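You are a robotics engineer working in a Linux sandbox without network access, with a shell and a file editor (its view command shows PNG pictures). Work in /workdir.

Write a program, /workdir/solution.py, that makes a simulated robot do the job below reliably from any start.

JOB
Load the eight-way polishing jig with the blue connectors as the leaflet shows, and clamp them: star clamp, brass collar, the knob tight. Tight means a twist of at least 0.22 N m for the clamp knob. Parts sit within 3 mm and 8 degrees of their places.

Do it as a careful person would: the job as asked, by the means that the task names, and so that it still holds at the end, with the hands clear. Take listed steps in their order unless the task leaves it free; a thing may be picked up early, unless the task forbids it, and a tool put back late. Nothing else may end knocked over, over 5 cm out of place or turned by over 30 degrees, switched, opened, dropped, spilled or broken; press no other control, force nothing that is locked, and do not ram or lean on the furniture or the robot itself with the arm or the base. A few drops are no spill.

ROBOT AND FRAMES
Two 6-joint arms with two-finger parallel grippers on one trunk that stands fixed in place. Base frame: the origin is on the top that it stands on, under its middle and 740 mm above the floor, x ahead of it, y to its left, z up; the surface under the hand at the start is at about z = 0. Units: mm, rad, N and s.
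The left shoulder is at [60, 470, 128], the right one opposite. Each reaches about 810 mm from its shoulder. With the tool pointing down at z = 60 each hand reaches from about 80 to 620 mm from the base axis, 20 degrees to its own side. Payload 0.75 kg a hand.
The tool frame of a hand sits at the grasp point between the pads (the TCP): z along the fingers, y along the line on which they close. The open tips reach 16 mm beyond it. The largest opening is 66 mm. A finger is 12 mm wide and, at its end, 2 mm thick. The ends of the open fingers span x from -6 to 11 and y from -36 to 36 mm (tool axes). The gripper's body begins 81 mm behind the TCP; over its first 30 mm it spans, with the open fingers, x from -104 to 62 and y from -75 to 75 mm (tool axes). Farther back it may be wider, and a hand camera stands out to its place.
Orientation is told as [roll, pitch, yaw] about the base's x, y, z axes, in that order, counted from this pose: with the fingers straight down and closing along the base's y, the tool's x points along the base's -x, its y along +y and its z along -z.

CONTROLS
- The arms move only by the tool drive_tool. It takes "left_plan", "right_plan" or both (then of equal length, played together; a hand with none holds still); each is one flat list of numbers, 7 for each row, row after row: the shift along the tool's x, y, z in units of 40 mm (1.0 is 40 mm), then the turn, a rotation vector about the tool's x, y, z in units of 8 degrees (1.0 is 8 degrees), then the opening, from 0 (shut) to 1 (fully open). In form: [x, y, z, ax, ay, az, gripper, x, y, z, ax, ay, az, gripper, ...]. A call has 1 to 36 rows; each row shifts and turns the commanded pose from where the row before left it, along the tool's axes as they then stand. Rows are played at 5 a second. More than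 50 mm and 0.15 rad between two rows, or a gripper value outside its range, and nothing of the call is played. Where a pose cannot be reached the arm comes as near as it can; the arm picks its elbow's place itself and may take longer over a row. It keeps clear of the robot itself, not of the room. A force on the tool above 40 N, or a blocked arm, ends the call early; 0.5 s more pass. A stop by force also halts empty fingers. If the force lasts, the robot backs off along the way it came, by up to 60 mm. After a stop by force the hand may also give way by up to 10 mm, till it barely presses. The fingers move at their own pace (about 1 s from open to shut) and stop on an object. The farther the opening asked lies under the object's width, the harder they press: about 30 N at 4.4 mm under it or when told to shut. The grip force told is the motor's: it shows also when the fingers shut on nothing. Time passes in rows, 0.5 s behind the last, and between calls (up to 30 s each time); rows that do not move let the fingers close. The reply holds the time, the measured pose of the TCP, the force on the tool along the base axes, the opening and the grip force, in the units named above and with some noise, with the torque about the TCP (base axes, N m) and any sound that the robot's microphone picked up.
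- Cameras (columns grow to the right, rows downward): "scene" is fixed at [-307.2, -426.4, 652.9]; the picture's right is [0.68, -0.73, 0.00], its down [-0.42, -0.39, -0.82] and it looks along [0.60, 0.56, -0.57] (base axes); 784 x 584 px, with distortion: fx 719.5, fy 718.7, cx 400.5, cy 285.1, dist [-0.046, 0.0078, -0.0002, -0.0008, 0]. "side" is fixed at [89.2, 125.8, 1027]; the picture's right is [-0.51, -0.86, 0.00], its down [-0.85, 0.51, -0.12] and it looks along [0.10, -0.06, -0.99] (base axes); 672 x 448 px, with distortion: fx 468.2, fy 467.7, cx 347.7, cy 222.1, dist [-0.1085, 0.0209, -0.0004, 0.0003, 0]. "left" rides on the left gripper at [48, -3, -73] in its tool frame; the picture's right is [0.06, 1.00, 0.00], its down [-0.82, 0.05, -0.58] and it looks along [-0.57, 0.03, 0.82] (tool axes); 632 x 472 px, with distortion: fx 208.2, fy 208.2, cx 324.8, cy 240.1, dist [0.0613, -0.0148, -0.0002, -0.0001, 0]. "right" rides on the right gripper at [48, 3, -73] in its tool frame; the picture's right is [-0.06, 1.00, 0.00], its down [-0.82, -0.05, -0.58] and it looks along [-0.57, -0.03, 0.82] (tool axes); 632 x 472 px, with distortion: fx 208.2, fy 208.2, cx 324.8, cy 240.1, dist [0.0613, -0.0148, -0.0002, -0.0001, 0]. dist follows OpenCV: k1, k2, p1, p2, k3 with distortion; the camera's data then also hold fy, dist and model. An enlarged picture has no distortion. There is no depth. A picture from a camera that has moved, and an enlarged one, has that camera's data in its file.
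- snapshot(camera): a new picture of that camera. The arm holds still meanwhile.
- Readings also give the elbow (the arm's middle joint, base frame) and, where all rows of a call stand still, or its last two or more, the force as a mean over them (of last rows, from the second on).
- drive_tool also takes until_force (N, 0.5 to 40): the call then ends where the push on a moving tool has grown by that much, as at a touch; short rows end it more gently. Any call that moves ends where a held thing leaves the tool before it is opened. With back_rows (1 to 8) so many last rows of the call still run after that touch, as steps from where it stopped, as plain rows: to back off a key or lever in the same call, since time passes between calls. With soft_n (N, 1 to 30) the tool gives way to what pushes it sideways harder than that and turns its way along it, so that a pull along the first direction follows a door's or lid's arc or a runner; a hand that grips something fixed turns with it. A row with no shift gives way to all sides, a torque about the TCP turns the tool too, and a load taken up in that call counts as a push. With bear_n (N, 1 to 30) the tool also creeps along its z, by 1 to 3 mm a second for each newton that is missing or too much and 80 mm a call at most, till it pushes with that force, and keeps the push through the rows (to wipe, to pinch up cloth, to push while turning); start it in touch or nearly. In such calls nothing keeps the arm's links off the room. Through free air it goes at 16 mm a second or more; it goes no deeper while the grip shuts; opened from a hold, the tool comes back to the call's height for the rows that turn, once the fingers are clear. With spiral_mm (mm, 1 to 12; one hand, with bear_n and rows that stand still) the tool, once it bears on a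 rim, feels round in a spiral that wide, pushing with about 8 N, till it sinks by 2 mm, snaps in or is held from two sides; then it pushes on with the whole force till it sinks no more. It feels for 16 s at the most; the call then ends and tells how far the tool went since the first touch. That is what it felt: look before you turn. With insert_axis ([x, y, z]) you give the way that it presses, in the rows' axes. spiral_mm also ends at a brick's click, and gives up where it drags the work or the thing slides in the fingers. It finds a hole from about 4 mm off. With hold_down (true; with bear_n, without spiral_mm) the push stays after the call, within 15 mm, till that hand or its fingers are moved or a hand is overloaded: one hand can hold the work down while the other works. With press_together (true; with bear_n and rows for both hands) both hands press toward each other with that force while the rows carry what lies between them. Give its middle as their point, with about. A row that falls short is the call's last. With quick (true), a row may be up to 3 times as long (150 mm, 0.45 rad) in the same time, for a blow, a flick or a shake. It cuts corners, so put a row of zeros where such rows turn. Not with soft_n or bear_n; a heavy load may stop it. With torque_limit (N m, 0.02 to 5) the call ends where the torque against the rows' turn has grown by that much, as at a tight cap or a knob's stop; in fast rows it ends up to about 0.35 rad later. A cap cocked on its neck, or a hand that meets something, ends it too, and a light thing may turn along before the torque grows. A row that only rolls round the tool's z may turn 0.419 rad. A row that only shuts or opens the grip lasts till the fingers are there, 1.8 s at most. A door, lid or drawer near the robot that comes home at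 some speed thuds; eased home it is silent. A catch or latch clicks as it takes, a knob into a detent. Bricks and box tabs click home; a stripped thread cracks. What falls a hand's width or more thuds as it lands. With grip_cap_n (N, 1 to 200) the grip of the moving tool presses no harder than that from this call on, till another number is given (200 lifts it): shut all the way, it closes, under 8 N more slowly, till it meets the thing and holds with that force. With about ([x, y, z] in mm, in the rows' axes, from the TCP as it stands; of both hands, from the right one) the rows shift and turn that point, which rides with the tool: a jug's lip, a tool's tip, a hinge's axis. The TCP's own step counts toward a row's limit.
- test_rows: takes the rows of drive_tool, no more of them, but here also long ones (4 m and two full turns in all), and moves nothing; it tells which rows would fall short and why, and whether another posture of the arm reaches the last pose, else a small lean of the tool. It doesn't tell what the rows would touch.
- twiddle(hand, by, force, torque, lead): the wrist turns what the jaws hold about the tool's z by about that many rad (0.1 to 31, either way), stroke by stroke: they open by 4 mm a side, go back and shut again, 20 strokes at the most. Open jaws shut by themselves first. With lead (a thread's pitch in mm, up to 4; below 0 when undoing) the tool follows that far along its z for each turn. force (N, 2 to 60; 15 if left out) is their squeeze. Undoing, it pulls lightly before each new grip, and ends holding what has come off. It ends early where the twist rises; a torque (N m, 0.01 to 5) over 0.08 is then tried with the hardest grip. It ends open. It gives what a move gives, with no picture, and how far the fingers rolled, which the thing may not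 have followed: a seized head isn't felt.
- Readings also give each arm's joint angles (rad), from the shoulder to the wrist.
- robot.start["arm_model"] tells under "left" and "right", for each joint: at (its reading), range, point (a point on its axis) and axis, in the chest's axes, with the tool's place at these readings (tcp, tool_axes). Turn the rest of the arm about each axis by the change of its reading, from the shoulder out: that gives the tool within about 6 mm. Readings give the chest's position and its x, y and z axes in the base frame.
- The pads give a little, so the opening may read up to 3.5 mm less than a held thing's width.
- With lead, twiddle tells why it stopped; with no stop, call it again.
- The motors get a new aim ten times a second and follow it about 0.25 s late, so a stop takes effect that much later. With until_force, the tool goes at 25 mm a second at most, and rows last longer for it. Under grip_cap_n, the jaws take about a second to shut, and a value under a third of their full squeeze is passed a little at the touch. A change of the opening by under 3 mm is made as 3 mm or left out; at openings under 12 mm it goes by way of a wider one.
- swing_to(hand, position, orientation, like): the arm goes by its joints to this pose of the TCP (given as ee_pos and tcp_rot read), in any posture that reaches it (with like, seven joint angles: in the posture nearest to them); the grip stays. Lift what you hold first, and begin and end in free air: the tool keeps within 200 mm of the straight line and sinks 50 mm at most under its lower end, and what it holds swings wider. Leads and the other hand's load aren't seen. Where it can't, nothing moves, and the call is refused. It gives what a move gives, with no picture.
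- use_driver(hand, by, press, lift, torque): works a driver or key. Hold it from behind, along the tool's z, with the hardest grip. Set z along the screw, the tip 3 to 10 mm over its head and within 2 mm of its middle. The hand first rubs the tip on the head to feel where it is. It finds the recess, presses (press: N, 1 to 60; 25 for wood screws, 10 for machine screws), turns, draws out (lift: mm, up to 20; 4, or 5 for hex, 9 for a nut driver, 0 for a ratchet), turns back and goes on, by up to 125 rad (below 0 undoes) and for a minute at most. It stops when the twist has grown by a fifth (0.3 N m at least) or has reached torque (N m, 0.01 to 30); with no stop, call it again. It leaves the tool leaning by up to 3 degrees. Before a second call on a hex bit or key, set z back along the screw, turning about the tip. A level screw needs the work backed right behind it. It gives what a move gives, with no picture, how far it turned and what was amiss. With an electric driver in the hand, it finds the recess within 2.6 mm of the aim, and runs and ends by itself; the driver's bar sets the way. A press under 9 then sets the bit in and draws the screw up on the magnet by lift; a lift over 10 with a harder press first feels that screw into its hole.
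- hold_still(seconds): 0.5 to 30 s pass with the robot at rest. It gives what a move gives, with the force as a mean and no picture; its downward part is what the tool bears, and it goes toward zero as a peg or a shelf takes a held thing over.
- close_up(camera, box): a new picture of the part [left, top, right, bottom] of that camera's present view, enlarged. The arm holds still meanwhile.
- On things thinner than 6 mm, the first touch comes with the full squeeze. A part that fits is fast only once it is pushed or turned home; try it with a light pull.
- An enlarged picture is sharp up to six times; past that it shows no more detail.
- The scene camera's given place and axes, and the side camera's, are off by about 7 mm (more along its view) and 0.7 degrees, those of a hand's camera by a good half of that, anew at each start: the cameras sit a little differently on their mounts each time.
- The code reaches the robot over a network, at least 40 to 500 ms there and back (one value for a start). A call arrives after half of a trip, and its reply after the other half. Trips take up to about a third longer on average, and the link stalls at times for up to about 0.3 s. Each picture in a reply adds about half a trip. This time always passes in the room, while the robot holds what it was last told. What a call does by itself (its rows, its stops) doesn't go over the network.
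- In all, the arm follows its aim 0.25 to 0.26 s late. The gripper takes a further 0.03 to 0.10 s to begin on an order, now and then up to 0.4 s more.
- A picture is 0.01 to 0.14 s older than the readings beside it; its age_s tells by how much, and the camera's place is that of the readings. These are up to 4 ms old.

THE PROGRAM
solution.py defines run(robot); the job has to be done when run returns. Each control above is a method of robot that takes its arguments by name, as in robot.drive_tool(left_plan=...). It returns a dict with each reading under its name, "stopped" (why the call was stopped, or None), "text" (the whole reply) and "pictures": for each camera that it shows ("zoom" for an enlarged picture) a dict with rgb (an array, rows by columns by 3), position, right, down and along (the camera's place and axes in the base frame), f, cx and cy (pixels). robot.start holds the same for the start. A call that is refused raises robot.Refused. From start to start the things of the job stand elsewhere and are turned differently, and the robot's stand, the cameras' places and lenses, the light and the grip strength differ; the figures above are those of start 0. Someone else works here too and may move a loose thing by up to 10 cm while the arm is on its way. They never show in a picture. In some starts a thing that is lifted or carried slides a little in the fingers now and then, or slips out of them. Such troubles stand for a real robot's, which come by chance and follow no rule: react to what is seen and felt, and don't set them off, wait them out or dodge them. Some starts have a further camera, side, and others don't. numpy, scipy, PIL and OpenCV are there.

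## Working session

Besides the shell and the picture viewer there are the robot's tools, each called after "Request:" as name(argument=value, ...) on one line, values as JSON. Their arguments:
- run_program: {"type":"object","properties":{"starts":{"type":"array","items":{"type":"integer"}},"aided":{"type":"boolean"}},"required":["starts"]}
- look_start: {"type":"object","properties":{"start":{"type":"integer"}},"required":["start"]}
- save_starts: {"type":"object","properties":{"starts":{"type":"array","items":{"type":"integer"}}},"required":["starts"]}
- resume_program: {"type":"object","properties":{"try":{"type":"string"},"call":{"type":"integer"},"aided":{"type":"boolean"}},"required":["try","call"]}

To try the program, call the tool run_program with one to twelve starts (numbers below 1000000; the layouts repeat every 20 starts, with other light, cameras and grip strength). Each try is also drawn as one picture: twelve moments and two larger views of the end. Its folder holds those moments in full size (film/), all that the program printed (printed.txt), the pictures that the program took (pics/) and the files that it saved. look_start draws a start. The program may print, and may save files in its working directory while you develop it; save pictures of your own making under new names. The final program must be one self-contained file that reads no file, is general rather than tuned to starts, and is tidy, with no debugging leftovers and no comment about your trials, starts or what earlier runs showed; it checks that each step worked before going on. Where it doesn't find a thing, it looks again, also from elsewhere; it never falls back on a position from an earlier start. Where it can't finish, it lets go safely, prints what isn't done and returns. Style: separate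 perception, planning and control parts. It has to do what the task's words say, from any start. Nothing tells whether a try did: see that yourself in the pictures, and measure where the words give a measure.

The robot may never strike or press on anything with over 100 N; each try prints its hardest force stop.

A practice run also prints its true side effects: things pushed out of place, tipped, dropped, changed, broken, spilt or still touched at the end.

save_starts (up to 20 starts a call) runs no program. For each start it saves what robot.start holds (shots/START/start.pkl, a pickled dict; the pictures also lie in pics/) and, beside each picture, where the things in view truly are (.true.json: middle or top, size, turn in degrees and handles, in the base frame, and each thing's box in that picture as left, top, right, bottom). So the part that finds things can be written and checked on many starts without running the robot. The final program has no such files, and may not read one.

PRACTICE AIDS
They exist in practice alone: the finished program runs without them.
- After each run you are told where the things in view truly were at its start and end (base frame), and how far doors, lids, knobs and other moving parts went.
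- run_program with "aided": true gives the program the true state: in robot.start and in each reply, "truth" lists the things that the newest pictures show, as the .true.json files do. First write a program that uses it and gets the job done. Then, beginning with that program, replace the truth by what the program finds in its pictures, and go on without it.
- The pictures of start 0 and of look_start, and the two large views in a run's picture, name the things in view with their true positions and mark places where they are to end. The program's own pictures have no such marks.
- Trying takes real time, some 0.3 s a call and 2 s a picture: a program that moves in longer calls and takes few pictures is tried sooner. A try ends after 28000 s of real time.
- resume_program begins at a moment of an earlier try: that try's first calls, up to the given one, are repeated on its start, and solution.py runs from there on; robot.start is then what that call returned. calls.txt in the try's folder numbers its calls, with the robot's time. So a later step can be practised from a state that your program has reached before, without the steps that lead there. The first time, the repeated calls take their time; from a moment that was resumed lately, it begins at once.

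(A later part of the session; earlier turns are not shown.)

```bash
cd /workdir && wc -l src/* && ls runs | tail -8 && tail -60 runs/038_start143/trace.txt
```

```text
  155 src/10_geometry.py
  128 src/20_parts.py
   63 src/30_view.py
  139 src/32_fit.py
   92 src/34_top.py
  148 src/36_eye.py
   98 src/50_kin.py
   61 src/52_calib.py
  205 src/54_plan.py
  165 src/60_arm.py
  358 src/62_hand.py
  285 src/70_job.py
 1897 total
034_start141
035_start141
036_start141
037_start141
038_start140
038_start143
038_start145
038_start159
547.3 #262 align [-0.17  0.23  0.45] [-0.02 -0.31  0.22]
550.3 #264 sight rack 2 0.74 134 [-1.34 -0.08 -0.11]
550.3 #264 around blue connector [-0.27 -0.41  0.36]
555.5 #267 held blue connector 0.83 79 [-0.36 -0.01  1.49 -0.    0.01  0.  ]
562.5 #269 held blue connector 0.90 85 [-0.41 -0.06  0.63 -0.    0.    0.01]
562.5 #270 sight jig 0.81 364 [-0.36  0.25 -0.08]
562.5 #270 align [1.51 0.47 1.2 ] [-0.54 -0.12  0.67]
566.6 #272 sight jig 0.76 320 [-0.12 -0.12  0.46]
566.6 #272 align [ 0.14  0.3  -0.26] [-0.52  0.08  0.16]
566.6 #273 held blue connector 0.88 81 [-0.23 -0.02 -0.02 -0.    0.01  0.  ]
571.5 #275 sight jig 0.77 310 [-0.65  0.18 -0.07]
571.5 #275 foot [0.68 0.33 8.76] [ 0.46  0.17 -0.05] [ 0.3 -1.4  9.6]
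575.1 #277 sight jig 0.79 279 [-1.06  0.53 -0.28]
575.1 #277 foot [0.73 0.37 1.64] [ 0.39  0.19 -0.04] [-0.2 -0.3  3.6]
582.0 #281 sight jig 0.80 363 [-0.35  0.12 -0.63]
582.0 #282 stands 0.83 35 [ 0.64 -0.18  0.08] [ 0.55 -0.39 -0.03] blue
582.0 #282 plan left 12.00 rack 2 [184.8 254.7] 3
590.1 #284 sight rack 2 0.62 103 [-0.78 -0.05 -0.11]
590.1 #284 align [-0.6  -0.02 -0.19] [ 0.15  0.25 -0.  ]
594.1 #287 sight rack 2 0.86 140 [-0.6   0.37  1.11]
594.1 #287 align [0.55 0.73 0.67] [-0.05 -0.18 -0.49]
597.1 #289 sight rack 2 0.92 123 [-0.63 -0.12  0.96]
597.1 #289 around blue connector [-0.06  0.6   0.48]
602.3 #292 held blue connector 0.78 91 [-0.27  0.01  0.87 -0.01  0.02  0.  ]
608.5 #294 held blue connector 0.64 69 [-1.09 -0.13 -0.27 -0.   -0.    0.01]
608.5 #295 sight jig 0.84 316 [-0.14 -0.36  0.29]
608.5 #295 align [0.24 1.18 2.64] [ 0.51 -1.54  0.46]
612.5 #297 sight jig 0.83 311 [-0.06 -0.43  0.79]
612.5 #297 align [ 0.57  0.29 -1.35] [-0.12  0.15  0.14]
616.1 #299 sight jig 0.72 263 [-0.53 -0.39  0.58]
616.1 #299 align [ 0.37 -0.27  0.41] [-0.01  0.16 -0.42]
616.1 #300 held blue connector 0.70 82 [ 0.13  0.07  1.46 -0.01  0.03  0.  ]
620.8 #302 sight jig 0.68 248 [0.09 0.38 0.16]
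620.8 #302 foot [-0.59 -0.3   0.4 ] [-0.13  1.12 -0.6 ] [-1.5  1.5 14.8]
627.6 #306 sight jig 0.83 313 [0.65 0.45 0.1 ]
627.6 #307 stands 0.78 43 [-0.09 -0.65  0.11] [-0.58  0.24 -0.12] blue
631.7 #309 sight jig 0.86 420 [ 0.46 -0.11  0.07]
631.7 #310 contents jig ['blue', 'blue', 'blue', 'blue', 'blue', 'blue', 'blue', 'blue']
631.7 #310 fetch star clamp {'right': 10015.0, 'left': np.float64(0.016656118231310347)} ['left']
631.7 #311 grip star clamp 0.02 134.32 0.00
637.2 #313 loose star clamp True 1.00 344 [310.25 242.13  -0.63  -0.     0.01  -0.28]
637.2 #314 grip star clamp 0.02 134.04 0.00
641.2 #316 loose star clamp False 0.91 169 [309.58 241.78  -0.92  -0.     0.01  -0.28]
641.2 #316 align [-0.88 -1.32  1.35] [ 0.32  0.07 -0.2 ]
644.4 #318 loose star clamp False 0.92 172 [309.53 242.12  -1.05  -0.     0.01  -0.28]
644.4 #318 align [ 0.4   0.99 -0.05] [-0.23 -0.01 -0.03]
648.3 #320 loose star clamp False 0.96 192 [309.5  241.9   -1.18  -0.     0.02  -0.28]
648.3 #320 around star clamp [ 0.33  1.19 -0.28]
653.6 #323 held star clamp 0.10 38 [ 0.17  0.38 -1.77 -0.02 -0.02  0.03]
653.6 #323   slid 0.84 0.16 [  0.02  -0.58 -12.71  -0.01   0.01  -0.06]
660.0 #325 held star clamp 0.91 333 [ 0.02  0.02  0.08 -0.01 -0.   -0.  ]
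660.0 #326 sight jig 0.71 107 [ 0.79 -0.1  -0.1 ]
660.0 #326 align [ 0.37 -1.39  1.29] [-0.23  0.01  0.19]
664.3 #327 PRINT Setback: the left arm was stopped in row 6 (left hand): the held thing left the tool; the commanded pose is now the measured one
671.1 #331 candidates star clamp [(0.08, [301.0, -326.0])]
674.3 #333 candidates star clamp [(0.08, [301.0, -326.0])]
678.2 #335 candidates star clamp [(0.08, [301.0, -326.0])]
724.9 #353 candidates star clamp [(0.11, [322.0, -386.0]), (0.08, [308.0, -399.0]), (0.07, [210.0, -340.0]), (0.06, [226.0, -405.0])]
786.8 #379 candidates star clamp [(0.13, [264.0, 57.0]), (0.11, [315.0, -377.0]), (0.1, [230.0, -399.0]), (0.09, [225.0, -377.0])]
786.8 #379 PRINT Stopped: the star clamp is not found. Not done: putting on the star clamp; putting on the collar; screwing the knob tight.
```

```bash
cd /workdir && cat src/70_job*
```

```text
# ======================================================================================
# The job
# ======================================================================================

# Where a hand looks down from: x, y toward its own side, and how far it leans.
SURVEY = [(320, 240, 22 * DEG), (300, 240, 0.0), (215, 240, 0.0), (130, 240, 0.0)]
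SECOND_SURVEY = [(300, 130, 22 * DEG), (260, 130, 0.0), (175, 130, 0.0), (175, 330, -12 * DEG), (260, 380, 0.0),
                 (300, 380, 22 * DEG)]


class GiveUp(Exception):
    """The job cannot be finished."""


class Job:
    def __init__(self, robot):
        self.robot = robot
        chest = pose(robot.start["chest position"], np.array(robot.start["chest axes"]).T)
        calibration = Calibration({name: Kinematics(robot.start["arm_model"][name], chest) for name in ("right", "left")})
        self.bench = Bench(calibration)
        self.hands = {name: Hand(robot, name, self.bench) for name in calibration.arms}
        self.at_work, self.target = "right", None
        self.steps = [("finding the things", self.survey), ("loading the connectors", self.load_connectors),
                      ("putting on the star clamp", self.stack, STAR), ("putting on the collar", self.stack, COLLAR),
                      ("screwing the knob tight", self.clamp)]

    def hand(self, name):
        """This hand, with the other one out of its way."""
        for other in self.hands.values():
            if other.name != name:
                other.park()
        self.at_work = name
        return self.hands[name]

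    def working(self):
        return self.hands[self.at_work]

    # ---------------------------------------------------------------- finding things

    def look_round(self, places):
        shots = []
        for name in self.hands:
            hand = self.hand(name)
            hand.arm.opening = FULL_OPENING
            for x, y, lean in places:
                hand.go(flat_pose(x, y * hand.side + 20) @ grip_pose(285, np.pi, lean))
                if hand.eye.mount_support < 0.95:
                    hand.eye.find_mount()
                shots.append(hand.eye.shoot())
            places = places[::-1]
        return shots

    @staticmethod
    def candidates(shots, top_views, kind, swing=0.01):
        """Where the shots show things of this kind: (score, place, shot), the clearest first."""
        spots = sorted(((score, k, place) for k, top in enumerate(top_views) for score, place in top.spots(kind)),
                       key=lambda spot: -spot[0])
        fits = [(score, shots[k].identify(kind, place, swing=swing), shots[k]) for score, k, place in spots[:8] if score > 0.4]
        found = [(score * fit.support, flat_pose(*fit.T[:2, 3], 0, yaw_of(fit.T)), shot) for score, fit, shot in fits]
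        trace("candidates", kind.name, [(round(float(f[0]), 2), f[1][:2, 3].round().tolist()) for f in sorted(found, key=lambda f: -f[0])[:4]])
        return sorted((candidate for candidate in found if candidate[0] > 0.38), key=lambda candidate: -candidate[0])

    def find_fixtures(self, shots):
        bench = self.bench
        if "jig" not in bench.fixtures:
            found = self.candidates(shots, [shot.top_view() for shot in shots], JIG, swing=0.04)
            if not found:
                return
            _, place, first = found[0]
            bench.add_fixture("jig", JIG, flat_pose(*place[:2, 3], 0, wrap(yaw_of(place), JIG.period)),
                              [socket_pose(index) for index in range(8)])
            for shot in sorted(shots, key=lambda shot: shot is not first):
                shot.sight("jig", JIG, reach=0.15)
        for _, place, shot in self.candidates(shots, [shot.top_view() for shot in shots], RACK):
            known = [norm((bench.calibration.place(name) - place)[:2, 3]) < 100 for name in bench.fixtures]
            contents = [shot.content(place @ slot_pose(index)) for index in range(5)]
            if not any(known) and "blue" in contents:
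                name = f"rack {len(bench.fixtures)}"
                bench.add_fixture(name, RACK, flat_pose(*place[:2, 3], 0, wrap(yaw_of(place), RACK.period)),
                                  [slot_pose(index) for index in range(5)])
                for holder in bench.holders[-5:]:
                    holder.content = "other"
                shot.sight(name, RACK, bench.load(name), 0.05)

    def inspect(self, hand, name, facing):
        """Looks at a fixture from close above; returns what its holders seem to hold."""
        hand.arm.opening = FULL_OPENING
        hand.go(self.bench.calibration.place(name) @ grip_pose(135, facing) @ pose([-15, 0, 0]))
        frame, shot = hand.see_fixture(name, 0.08), hand.eye.shoot()
        contents = {holder: shot.content(frame @ holder.T) for holder in self.bench.holders if holder.fixture == name}
        trace("contents", name, list(contents.values()))
        return contents

    def take_stock(self, rack, facing=np.pi):
        hand = self.hand(self.bench.side_of(rack))
        for slot, content in self.inspect(hand, rack, facing * hand.side).items():
            slot.content = content

    def survey(self):
        bench, shots = self.bench, []
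        for places in (SURVEY, SECOND_SURVEY):
            shots += self.look_round(places)
            self.find_fixtures(shots)
            if len(bench.fixtures) >= 3:
                break
        if "jig" not in bench.fixtures:
            raise GiveUp("the jig is not found")
        for name in ("left", "right"):
            hand = self.hand(name)
            for facing in (135 * DEG, 45 * DEG):
                self.inspect(hand, "jig", facing * hand.side)
            for rack in bench.racks:
                if bench.side_of(rack) == name:
                    self.take_stock(rack)
        top_views = [shot.top_view() for shot in shots]
        for kind in SEATS:
            found = self.candidates(shots, top_views, kind)
            if found:
                bench.loose[kind] = found[0][1]
        bench.note_unknown(top_views)

    def find_loose(self, kind):
        """Looks for a loose part around where it was last, then all over the table."""
        bench = self.bench
        if kind in bench.missing:
            x, y = bench.missing.pop(kind)[:2, 3]
            hand = self.hand("left" if y > 0 else "right")
            hand.arm.opening = FULL_OPENING
            shots = []
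            for ahead in (15, 100, -70):
                lean = 22 * DEG if x + ahead > 370 else 0.0
                hand.go(flat_pose(np.clip(x + ahead, 130, 320), np.clip(y, -330, 400)) @ grip_pose(285, np.pi, lean))
                shots.append(hand.eye.shoot())
                found = self.candidates(shots, [shot.top_view() for shot in shots], kind)
                if found and (found[0][0] > 0.55 or len(shots) == 3):
                    bench.loose[kind] = found[0][1]
                    return
        for places in (SURVEY, SECOND_SURVEY):
            shots = self.look_round(places)
            found = self.candidates(shots, [shot.top_view() for shot in shots], kind)
            if found:
                bench.loose[kind] = found[0][1]
                return
        raise GiveUp(f"the {kind.name} is not found")

    # ---------------------------------------------------------------- the steps

    def holding(self):
        return next((hand for hand in self.hands.values() if hand.eye.held), None)

    def next_move(self):
        """Plans the next connector's move; where none is left, the racks are looked at again from other sides."""
        for facing in (None, np.pi, 135 * DEG, 90 * DEG):
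            if facing:
                for rack in self.bench.racks:
                    self.take_stock(rack, facing)
            plan = plan_connector(self.bench)
            if plan:
                return plan
        raise GiveUp("no blue connector is found within reach")

    def load_connector(self):
        """Fills the next socket, or brings a connector nearer to it."""
        if not self.holding():
            name, lean, source, self.target = self.next_move()
            trace("plan", name, lean / DEG, source.fixture, self.bench.place(source)[:2, 3], self.bench.holders.index(self.target))
            self.hand(name).take_connector(source, lean)
        hand = self.holding()
        hand.put_connector(destination(self.bench, hand.name, inverse(hand.eye.held.T), self.target))

    def post_hands(self):
        """The hands that reach the post from straight above, the better one first."""
        at_post = self.bench.calibration.place("jig") @ grip_pose(POST_TOP + STAR.grip + 8, np.pi)
        strains = {name: strain(hand.arm.kinematics, at_post) for name, hand in self.hands.items()}
        names = [name for name in sorted(strains, key=strains.get) if strains[name] < UNREACHABLE]
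        if not names:
            raise GiveUp("the post is out of reach")
        return names

    def fetch(self, kind):
        """Gets a loose part upright into a hand that reaches the post, by way of the table if need be."""
        bench, post_hands = self.bench, self.post_hands()
        for _ in range(4):
            hand = self.holding()
            if hand and hand.name in post_hands and hand.eye.held.upright:
                return hand
            if hand:
                hand.put_on_table({hand.name, hand.name if hand.name in post_hands else post_hands[0]})
            if kind not in bench.loose:
                self.find_loose(kind)
            obstacles = bench.obstacles(kind)
            costs = {name: table_grips(bench, obstacles, name, kind, bench.loose[kind], kind.width + 20)[0][0]
                     + 15 * (name not in post_hands) for name in self.hands}
            trace("fetch", kind.name, costs, post_hands)
            if min(costs.values()) >= UNREACHABLE:
                raise GiveUp(f"the {kind.name} is out of reach")
            self.hand(min(costs, key=costs.get)).take_loose(kind)
        raise Setback(f"the {kind.name} does not get upright into a hand")

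    def confirm_on_post(self, hand, kind, leeway=4):
        """Looks, from several sides if need be, whether the part sits at its place. One that is not on the post
        at all has to be found anew."""
        jig, heights = self.bench.calibration.place("jig"), []
        for facing in (None, 135 * DEG, 45 * DEG, np.pi):
            if facing:
                hand.go(jig @ grip_pose(150, facing * hand.side))
            heights.append(hand.height_on_post(kind))
            if heights[-1] is not None and abs(heights[-1]) < leeway:
                return
        if heights.count(None) < len(heights):
            raise GiveUp(f"the {kind.name} is not down at its place on the post")
        self.bench.stacked.remove(kind)
        self.bench.missing[kind] = jig
        raise Setback(f"the {kind.name} is not on the post")

    def stack(self, kind):
        if kind not in self.bench.stacked:
            self.fetch(kind).put_on_post()
        self.confirm_on_post(self.working(), kind)

    def clamp(self):
        if KNOB in self.bench.stacked:
            self.confirm_on_post(self.working(), KNOB, leeway=12)
        else:
            self.fetch(KNOB).start_knob()
        twist = self.working().tighten_knob()
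        self.confirm_on_post(self.working(), KNOB)
        print(f"The knob took a twist of {twist:.2f} N m.")

    def load_connectors(self):
        for _ in range(30):
            if all(socket.content for socket in self.bench.sockets) and self.persist(self.confirm_sockets):
                return
            self.persist(self.load_connector)
        raise GiveUp("the connectors do not stay in their sockets")

    def confirm_sockets(self):
        """Looks, from several sides if need be, whether a blue connector stands in every socket."""
        hand, doubtful = self.hand(self.post_hands()[0]), self.bench.sockets
        for facing in (135, 45, 180, 90):
            contents = self.inspect(hand, "jig", facing * DEG * hand.side)
            doubtful = [socket for socket in doubtful if contents[socket] != "blue"]
            if not doubtful:
                return True
        for socket in doubtful:
            socket.content = None
        return False

    def persist(self, step, *arguments):
        """Does a step, and after a setback backs off and does it anew."""
        for attempt in range(6):
            try:
                if attempt:
                    self.working().back_off()
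                return step(*arguments)
            except (Setback, self.robot.Refused) as trouble:
                print(f"Setback: {trouble}")
        raise GiveUp("a step failed again and again")

    def do(self):
        while self.steps:
            self.persist(*self.steps[0][1:])
            del self.steps[0]

    def withdraw(self):
        """Sets down what is still held and takes the hands away."""
        for hand in sorted(self.hands.values(), key=lambda hand: hand is not self.working()):
            for step in (hand.back_off, hand.set_aside, hand.park):
                try:
                    if not hand.parked:
                        step()
                except (Setback, self.robot.Refused) as trouble:
                    print(f"Setback: {trouble}")


def run(robot):
    job = Job(robot)
    try:
        job.do()
        print("Done: eight connectors loaded; star clamp, collar and knob on; the knob tight.")
    except (GiveUp, ArithmeticError, LookupError, ValueError) as reason:
        print(f"Stopped: {reason}. Not done: {'; '.join(step[0] for step in job.steps)}.")
    job.withdraw()
```

```bash
cd /workdir && cat src/62_hand*
```

```text
# ======================================================================================
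# Control: what one hand can do, guided by its camera
# ======================================================================================

class Hand:
    def __init__(self, robot, name, bench):
        self.name, self.bench = name, bench
        self.arm = Arm(robot, name, bench.calibration)
        self.eye = Eye(self.arm)
        self.side = 1 if name == "left" else -1
        self.parked = False

    # ---------------------------------------------------------------- moving

    def at_cruise(self, tool):
        lowest = [[0, 0, FINGER_TIP]]
        if self.eye.held:
            lowest = np.vstack([lowest] + [apply(self.eye.held.T, solid.corners) for solid in self.eye.held.kind.shape])
        return up(max(CRUISE - apply(tool, lowest)[:, 2].min(), 0)) @ tool

    def go(self, target, exact=False):
        """Goes to a pose by way of a height at which nothing is in the way."""
        self.parked = False
        self.arm.travel(self.at_cruise(self.arm.tool), self.at_cruise(target), target, exact=exact)

    def park(self):
        if not self.parked:
            self.go(flat_pose(260, 480 * self.side) @ grip_pose(205, np.pi))
            self.parked = True

    def align(self, see, goal, tolerance):
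        """Moves the tool to the pose `goal` in the frame that `see` finds, and returns that frame."""
        point = self.eye.held.T[:3, 3] if self.eye.held else [0, 0, FINGER_TIP]
        for tries, allowed in enumerate((1, 1, 1, 1.2, 1.5, 2, 2.5), 1):
            frame = see()
            target, tool = frame @ goal, self.arm.tool
            miss = apply(target, point) - apply(tool, point)
            skew = norm(turn_of(tool[:3, :3].T @ target[:3, :3]))
            trace("align", miss, turn_of(tool[:3, :3].T @ target[:3, :3]) / DEG)
            if max(norm(miss[:2]) / tolerance, abs(miss[2]) / 6, skew / (1.3 * DEG)) < allowed:
                return frame
            self.arm.settle(target, 1 / min(tries, 3))
        raise Setback(f"the {self.name} hand does not come to rest at its place")

    # ---------------------------------------------------------------- seeing

    def see_fixture(self, name, reach=0.04):
        for width in (reach, 0.15):
            frame = self.eye.shoot().sight(name, self.bench.fixtures[name], self.bench.load(name), width)
            if frame is not None:
                return frame
        raise Setback(f"the {name} is not seen")

    def see_loose(self, kind, roughly=False):
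        guess, slack = self.bench.loose[kind], 8 if roughly else 3
        shot = self.eye.shoot_at(guess[:3, 3], kind.radius + 25) if roughly else self.eye.shoot()
        fit = shot.identify(kind, guess, roughly, slack=(slack, slack, 1.2))
        trace("loose", kind.name, roughly, fit.support, fit.count, six_of(fit.T))
        if fit.support < 0.4:
            self.bench.missing[kind] = self.bench.loose.pop(kind)
            raise Setback(f"the {kind.name} is no longer where it was")
        self.bench.loose[kind] = flat_pose(*fit.T[:3, 3], yaw_of(fit.T))
        return self.bench.loose[kind]

    def stands_in(self, holder, frame):
        shot = self.eye.shoot_at(apply(frame @ holder.T, [0, 0, 25]), 45)
        others = [Solid(apply(inverse(holder.T), solid.corners))
                  for solid in self.bench.fixtures[holder.fixture].shape + self.bench.load(holder.fixture, holder)]
        fit = shot.confirm(CONNECTOR, frame @ holder.T, doubt_of([1, 1.2, 0.5], 0.02), others)
        trace("stands", fit.support, fit.count, fit.T[:3, 3], turn_of(fit.T[:3, :3]) / DEG, shot.content(frame @ holder.T))
        return fit.support > 0.3

    def height_on_post(self, kind):
        """How far over its place on the post the part is seen, or None."""
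        seat = self.see_fixture("jig") @ up(SEATS[kind])
        post = [Solid(drum(4, kind.height, max(POST_TOP - SEATS[kind], kind.height + 0.1), count=12))]
        fit = self.eye.shoot_at(seat[:3, 3], kind.radius + 15).identify(kind, seat, kind is KNOB, 0.003, (0.7, 0.7, 3), post)
        offset = six_of(inverse(seat) @ fit.T)
        trace("sits", kind.name, fit.support, fit.count, offset[:3], offset[3:] / DEG)
        return offset[2] if fit.support > 0.4 else None

    def check_hold(self, look=True):
        held = self.eye.held
        if self.arm.width < held.kind.width - 5:
            self.eye.held = None
            self.bench.missing[held.kind] = self.arm.tool @ held.T
            raise Setback(f"the {held.kind.name} is not in the {self.name} hand")
        if look and not self.eye.see_held():
            raise Setback(f"the {held.kind.name} is not seen in the {self.name} hand")

    def check_not_turned(self):
        held = self.eye.held
        before = held.T
        self.check_hold()
        if abs(six_of(inverse(before) @ held.T)[5]) > 2.5 * DEG:
            raise Setback(f"the {held.kind.name} has turned in the fingers")

    # ---------------------------------------------------------------- taking and letting go

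    def check_around(self, kind, place, grip):
        """Makes sure that the open fingers have got down around the part."""
        miss = apply(inverse(place), apply(self.arm.tool @ inverse(grip), [0, 0, 0]))
        trace("around", kind.name, miss)
        if np.abs(miss).max() > 4.5:
            raise Setback(f"the {self.name} hand did not get down around the {kind.name}")

    def close_on(self, kind, place):
        T = inverse(self.arm.tool) @ place
        T[1, 3] = 0
        self.eye.held = Held(kind, T)
        self.arm.grip(0)
        self.arm.lift(28)
        self.check_hold()

    def let_go(self, opening, rise):
        self.arm.relax()
        self.eye.held = None
        self.arm.grip(opening)
        self.arm.lift(rise)

    def back_off(self):
        """Takes the strain off the arm and rises clear. A part stays in the hand unless it is fast on the post."""
        arm, held = self.arm, self.eye.held
        arm.relax()
        if held and held.kind not in self.bench.stacked and arm.width < held.kind.width - 5:
            self.bench.missing[held.kind], self.eye.held = arm.tool @ held.T, None
        elif held and held.kind in self.bench.stacked:
            self.eye.held = None
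        if not self.eye.held:
            arm.grip(min(max(arm.opening, arm.width + 8), FULL_OPENING))
        rise = (self.at_cruise(arm.tool) - arm.tool)[2, 3]
        if rise > 10:
            arm.lift(rise)

    def take_connector(self, holder, lean):
        grip = grip_pose(CONNECTOR.grip, 0, lean)
        T = holder_grip(self.bench, self.bench.obstacles(), self.name, holder, grip)[1]

        def see():
            return self.see_fixture(holder.fixture) @ T

        self.arm.opening = 17
        self.go(self.bench.calibration.place(holder.fixture) @ T @ up(50) @ grip, exact=True)
        place = self.align(see, up(50) @ grip, 1.5)
        if self.eye.shoot().content(place) != "blue":
            holder.content = None
            raise Setback("a blue connector is no longer in its slot")
        self.arm.lower(place @ up(16) @ grip, 6)
        self.arm.lower(self.align(see, up(16) @ grip, 1.0) @ grip)
        place = see()
        self.check_around(CONNECTOR, place, grip)
        holder.content = None
        self.close_on(CONNECTOR, place)

    def choose_grip(self, kind, opening):
        place = self.bench.loose[kind]
        for cost, grip in table_grips(self.bench, self.bench.obstacles(kind), self.name, kind, place, opening)[:20]:
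            if cost < UNREACHABLE and self.arm.can_reach(place @ grip):
                trace("grip", kind.name, cost, yaw_of(place @ grip) / DEG, np.arcsin(grip[2, 0]) / DEG)
                return grip
        raise Setback(f"the {self.name} hand finds no grip on the {kind.name}")

    def take_loose(self, kind):
        bench, opening = self.bench, kind.width + 20
        self.arm.opening = FULL_OPENING
        self.go(bench.loose[kind] @ up(90) @ self.choose_grip(kind, opening))
        place = self.see_loose(kind, roughly=True)
        grip = self.choose_grip(kind, opening)
        hover = up(kind.height + 16 - kind.grip) @ grip
        self.arm.opening = opening
        self.arm.travel(place @ up(90) @ grip, place @ hover, exact=True)
        self.arm.lower(self.align(lambda: self.see_loose(kind), hover, 1.2) @ grip)
        place = self.see_loose(kind)
        self.check_around(kind, place, grip)
        del bench.loose[kind]
        self.close_on(kind, place)

    # ---------------------------------------------------------------- setting parts in

    def bring_over(self, see, expected, high, low, tolerance):
        """Brings the held part from high up to just over the place that `see` finds, however it slides in the fingers."""
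        held = self.eye.held
        self.go(expected @ up(high) @ inverse(held.T), exact=True)
        self.check_hold()
        place = self.align(see, up(high) @ inverse(held.T), 2.0)
        self.arm.lower(place @ up(low) @ inverse(held.T), 6)
        for _ in range(3):
            before = held.T
            self.align(see, up(low) @ inverse(before), tolerance)
            self.check_hold()
            slide = six_of(inverse(before) @ held.T)
            if norm(slide[:2]) < 1.5 * tolerance and norm(slide[3:]) < 4 * DEG:
                held.T = before @ nudge(slide / 2)
                return
        raise Setback(f"the {held.kind.name} keeps sliding in the fingers")

    def height_over(self, place):
        self.check_hold(look=False)
        offset = six_of(inverse(place) @ self.arm.tool @ self.eye.held.T)
        trace("foot", offset[:3], offset[3:] / DEG, self.arm.reading("force"))
        return offset[2]

    def sink(self, see, height):
        """Lets the held part down by about this height until it sits. Where it is caught, the hand presses a little
        harder, and then feels round."""
        remedies = [{"force": 8}, {"spiral_mm": 4}]
        stuck = False
        while height > (3.5 if remedies else 5.5):
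            if not stuck:
                self.arm.press(int(np.clip(height / 2.4 + 6, 6, 34)))
            elif remedies:
                self.arm.press(4, **remedies.pop(0))
            else:
                raise Setback(f"the {self.eye.held.kind.name} sticks {height:.0f} mm over its place")
            before, height = height, self.height_over(see())
            stuck = before - height < 2
            if stuck and self.eye.held.kind is STAR:
                self.check_not_turned()

    def put_connector(self, holder):
        bench = self.bench
        T = holder_grip(bench, bench.obstacles(), self.name, holder, inverse(self.eye.held.T))[1]

        def see():
            return self.see_fixture(holder.fixture) @ T

        self.bring_over(see, bench.calibration.place(holder.fixture) @ T, 50, 14, 1.0)
        self.sink(see, 14)
        holder.content = "blue"
        self.let_go(13, 45)
        if not self.stands_in(holder, self.see_fixture(holder.fixture)):
            holder.content = None
            raise Setback("a connector does not stand in its place")

    def put_on_table(self, hands):
        """Sets the held part down where these hands can reach it."""
        bench, held = self.bench, self.eye.held
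        obstacles, opening = bench.obstacles(), held.kind.width + 14
        points, options = hand_points(opening), []
        for rank, spot in enumerate(free_spots(bench, obstacles, hands, held.kind, self.arm.tool)):
            retake = max(table_grips(bench, obstacles, hand, held.kind, spot, opening)[0][0] for hand in hands)
            for yaw in np.arange(0, 6.28, 30 * DEG):
                place = spot @ flat_pose(0, 0, 0, yaw)
                tool = place @ inverse(held.T)
                cost = strain(self.arm.kinematics, tool) + obstacles.intrusion(apply(up(3) @ tool, points))
                options.append((cost + retake + 0.3 * rank, place))
        cost, place = min(options, key=lambda option: option[0], default=(UNREACHABLE, None))
        if cost >= UNREACHABLE:
            raise Setback(f"there is no free place for the {held.kind.name}")
        self.go(place @ up(35) @ inverse(held.T))
        self.check_hold()
        self.arm.travel(place @ up(14) @ inverse(held.T), exact=True)
        self.arm.press(14)
        self.check_hold(look=False)
        place = self.arm.tool @ held.T
        trace("set down", place[:3, 3])
        if place[2, 3] > 8:
            bench.unknown = np.maximum(bench.unknown, bench.relief([(held.kind.shape, place)], 15))
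            raise Setback(f"the place for the {held.kind.name} is not free")
        self.let_go(opening, held.kind.height + 20)
        bench.loose[held.kind] = flat_pose(*place[:2, 3], 0, yaw_of(place))

    def set_aside(self):
        if self.eye.held:
            self.put_on_table({self.name})

    def set_on_post(self, height, joint=0.0):
        """Lets the held part down on the post to this height, with the last joint near this angle."""
        bench, held = self.bench, self.eye.held
        jig, step = bench.calibration.place("jig"), STAR.period if held.kind is STAR else 5 * DEG

        def awkwardness(yaw):
            q = self.arm.kinematics.posture(jig @ flat_pose(0, 0, POST_TOP, yaw) @ inverse(held.T))
            return UNREACHABLE if q is None else abs(q[5] - joint)

        seat = flat_pose(0, 0, height, min(np.arange(0, 6.28, step), key=awkwardness))

        def see():
            return self.see_fixture("jig") @ seat

        # The knob catches on the thread at a touch, so it hovers higher.
        hover = POST_TOP + (13 if held.kind is KNOB else 6) - height
        self.bring_over(see, jig @ seat, hover + 20, hover, 0.9)
        self.sink(see, hover)
        bench.stacked.append(held.kind)

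    def put_on_post(self):
        kind = self.eye.held.kind
        self.set_on_post(SEATS[kind])
        self.let_go(kind.width + 15, POST_TOP + 20 - SEATS[kind])

    # ---------------------------------------------------------------- the knob

    def start_knob(self):
        """Sets the knob on the thread and gives it its first turn. One that has missed the thread swings off the post."""
        self.set_on_post(POST_TOP, -STROKE / 2 * self.arm.kinematics.clockwise)
        self.arm.roll(STROKE, 0.15, torque_limit=0.2)
        trace("first stroke", self.arm.reply["stopped"], self.arm.reading("force"))
        self.arm.relax()
        self.eye.see_held()
        offset = (inverse(self.see_fixture("jig")) @ self.arm.tool @ self.eye.held.T)[:2, 3]
        trace("on thread", offset)
        if norm(offset) > 6:
            self.bench.stacked.remove(KNOB)
            raise Setback("the knob has missed the thread")

    def knob_grip(self, jig):
        """The tool's pose on the knob, as it is turned now."""
        return jig @ grip_pose(SEATS[KNOB] + KNOB.grip + 1, yaw_of(inverse(jig) @ self.arm.tool), 0, 0)

    def reach_for_knob(self):
        self.arm.opening = FULL_OPENING
        jig = self.bench.calibration.place("jig")
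        self.go(jig @ grip_pose(CRUISE + 5, np.pi, 0, 0), exact=True)
        grip = inverse(jig) @ self.knob_grip(jig)
        self.arm.lower(self.align(lambda: self.see_fixture("jig"), up(30) @ grip, 1.5) @ grip)

    def new_grip(self):
        """Lets go of the knob, turns back and takes it anew, centred on the post."""
        arm = self.arm
        arm.grip(FULL_OPENING)
        self.eye.held = None
        arm.roll(-STROKE / 2 - arm.rolled, 0.4, 1)
        for _ in range(3):
            target = self.knob_grip(self.see_fixture("jig"))
            miss = (target - arm.tool)[:3, 3]
            trace("regrip", miss, turn_of(arm.tool[:3, :3].T @ target[:3, :3]) / DEG)
            if norm(miss[:2]) < 1.5 and -3 < miss[2] < 5:
                break
            arm.settle(target)
        arm.grip(0)
        if abs(arm.width - KNOB.width) > 3:
            raise Setback("the knob is not between the fingers")

    def tighten_knob(self):
        """Turns the knob down, stroke by stroke, until it takes the twist, and lets go; returns the twist reached."""
        arm, friction = self.arm, []
        if not self.eye.held:
            self.reach_for_knob()
        for _ in range(12):
            self.new_grip()
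            arm.roll(0.15, 0.15, 1)
            if arm.roll(STROKE - 0.15, 0.18, torque_limit=0.15):
                friction.append(arm.twist())
                trace("stroke", friction[-1], arm.reading("force"))
                continue
            trace("stroke ended", arm.reply["stopped"], arm.joints[5])
            stop = arm.rolled
            while arm.rolled < min(stop + 1.0, STROKE / 2 + 0.3):
                arm.roll(0.03, 0.03, 2)
                twist = arm.twist() - (np.median(friction) if friction else WRIST_FRICTION)
                trace("twist", twist, arm.joints[5])
                if twist > KNOB_TWIST:
                    self.let_go(FULL_OPENING, 45)
                    return twist
        raise Setback("the knob does not get tight")
```

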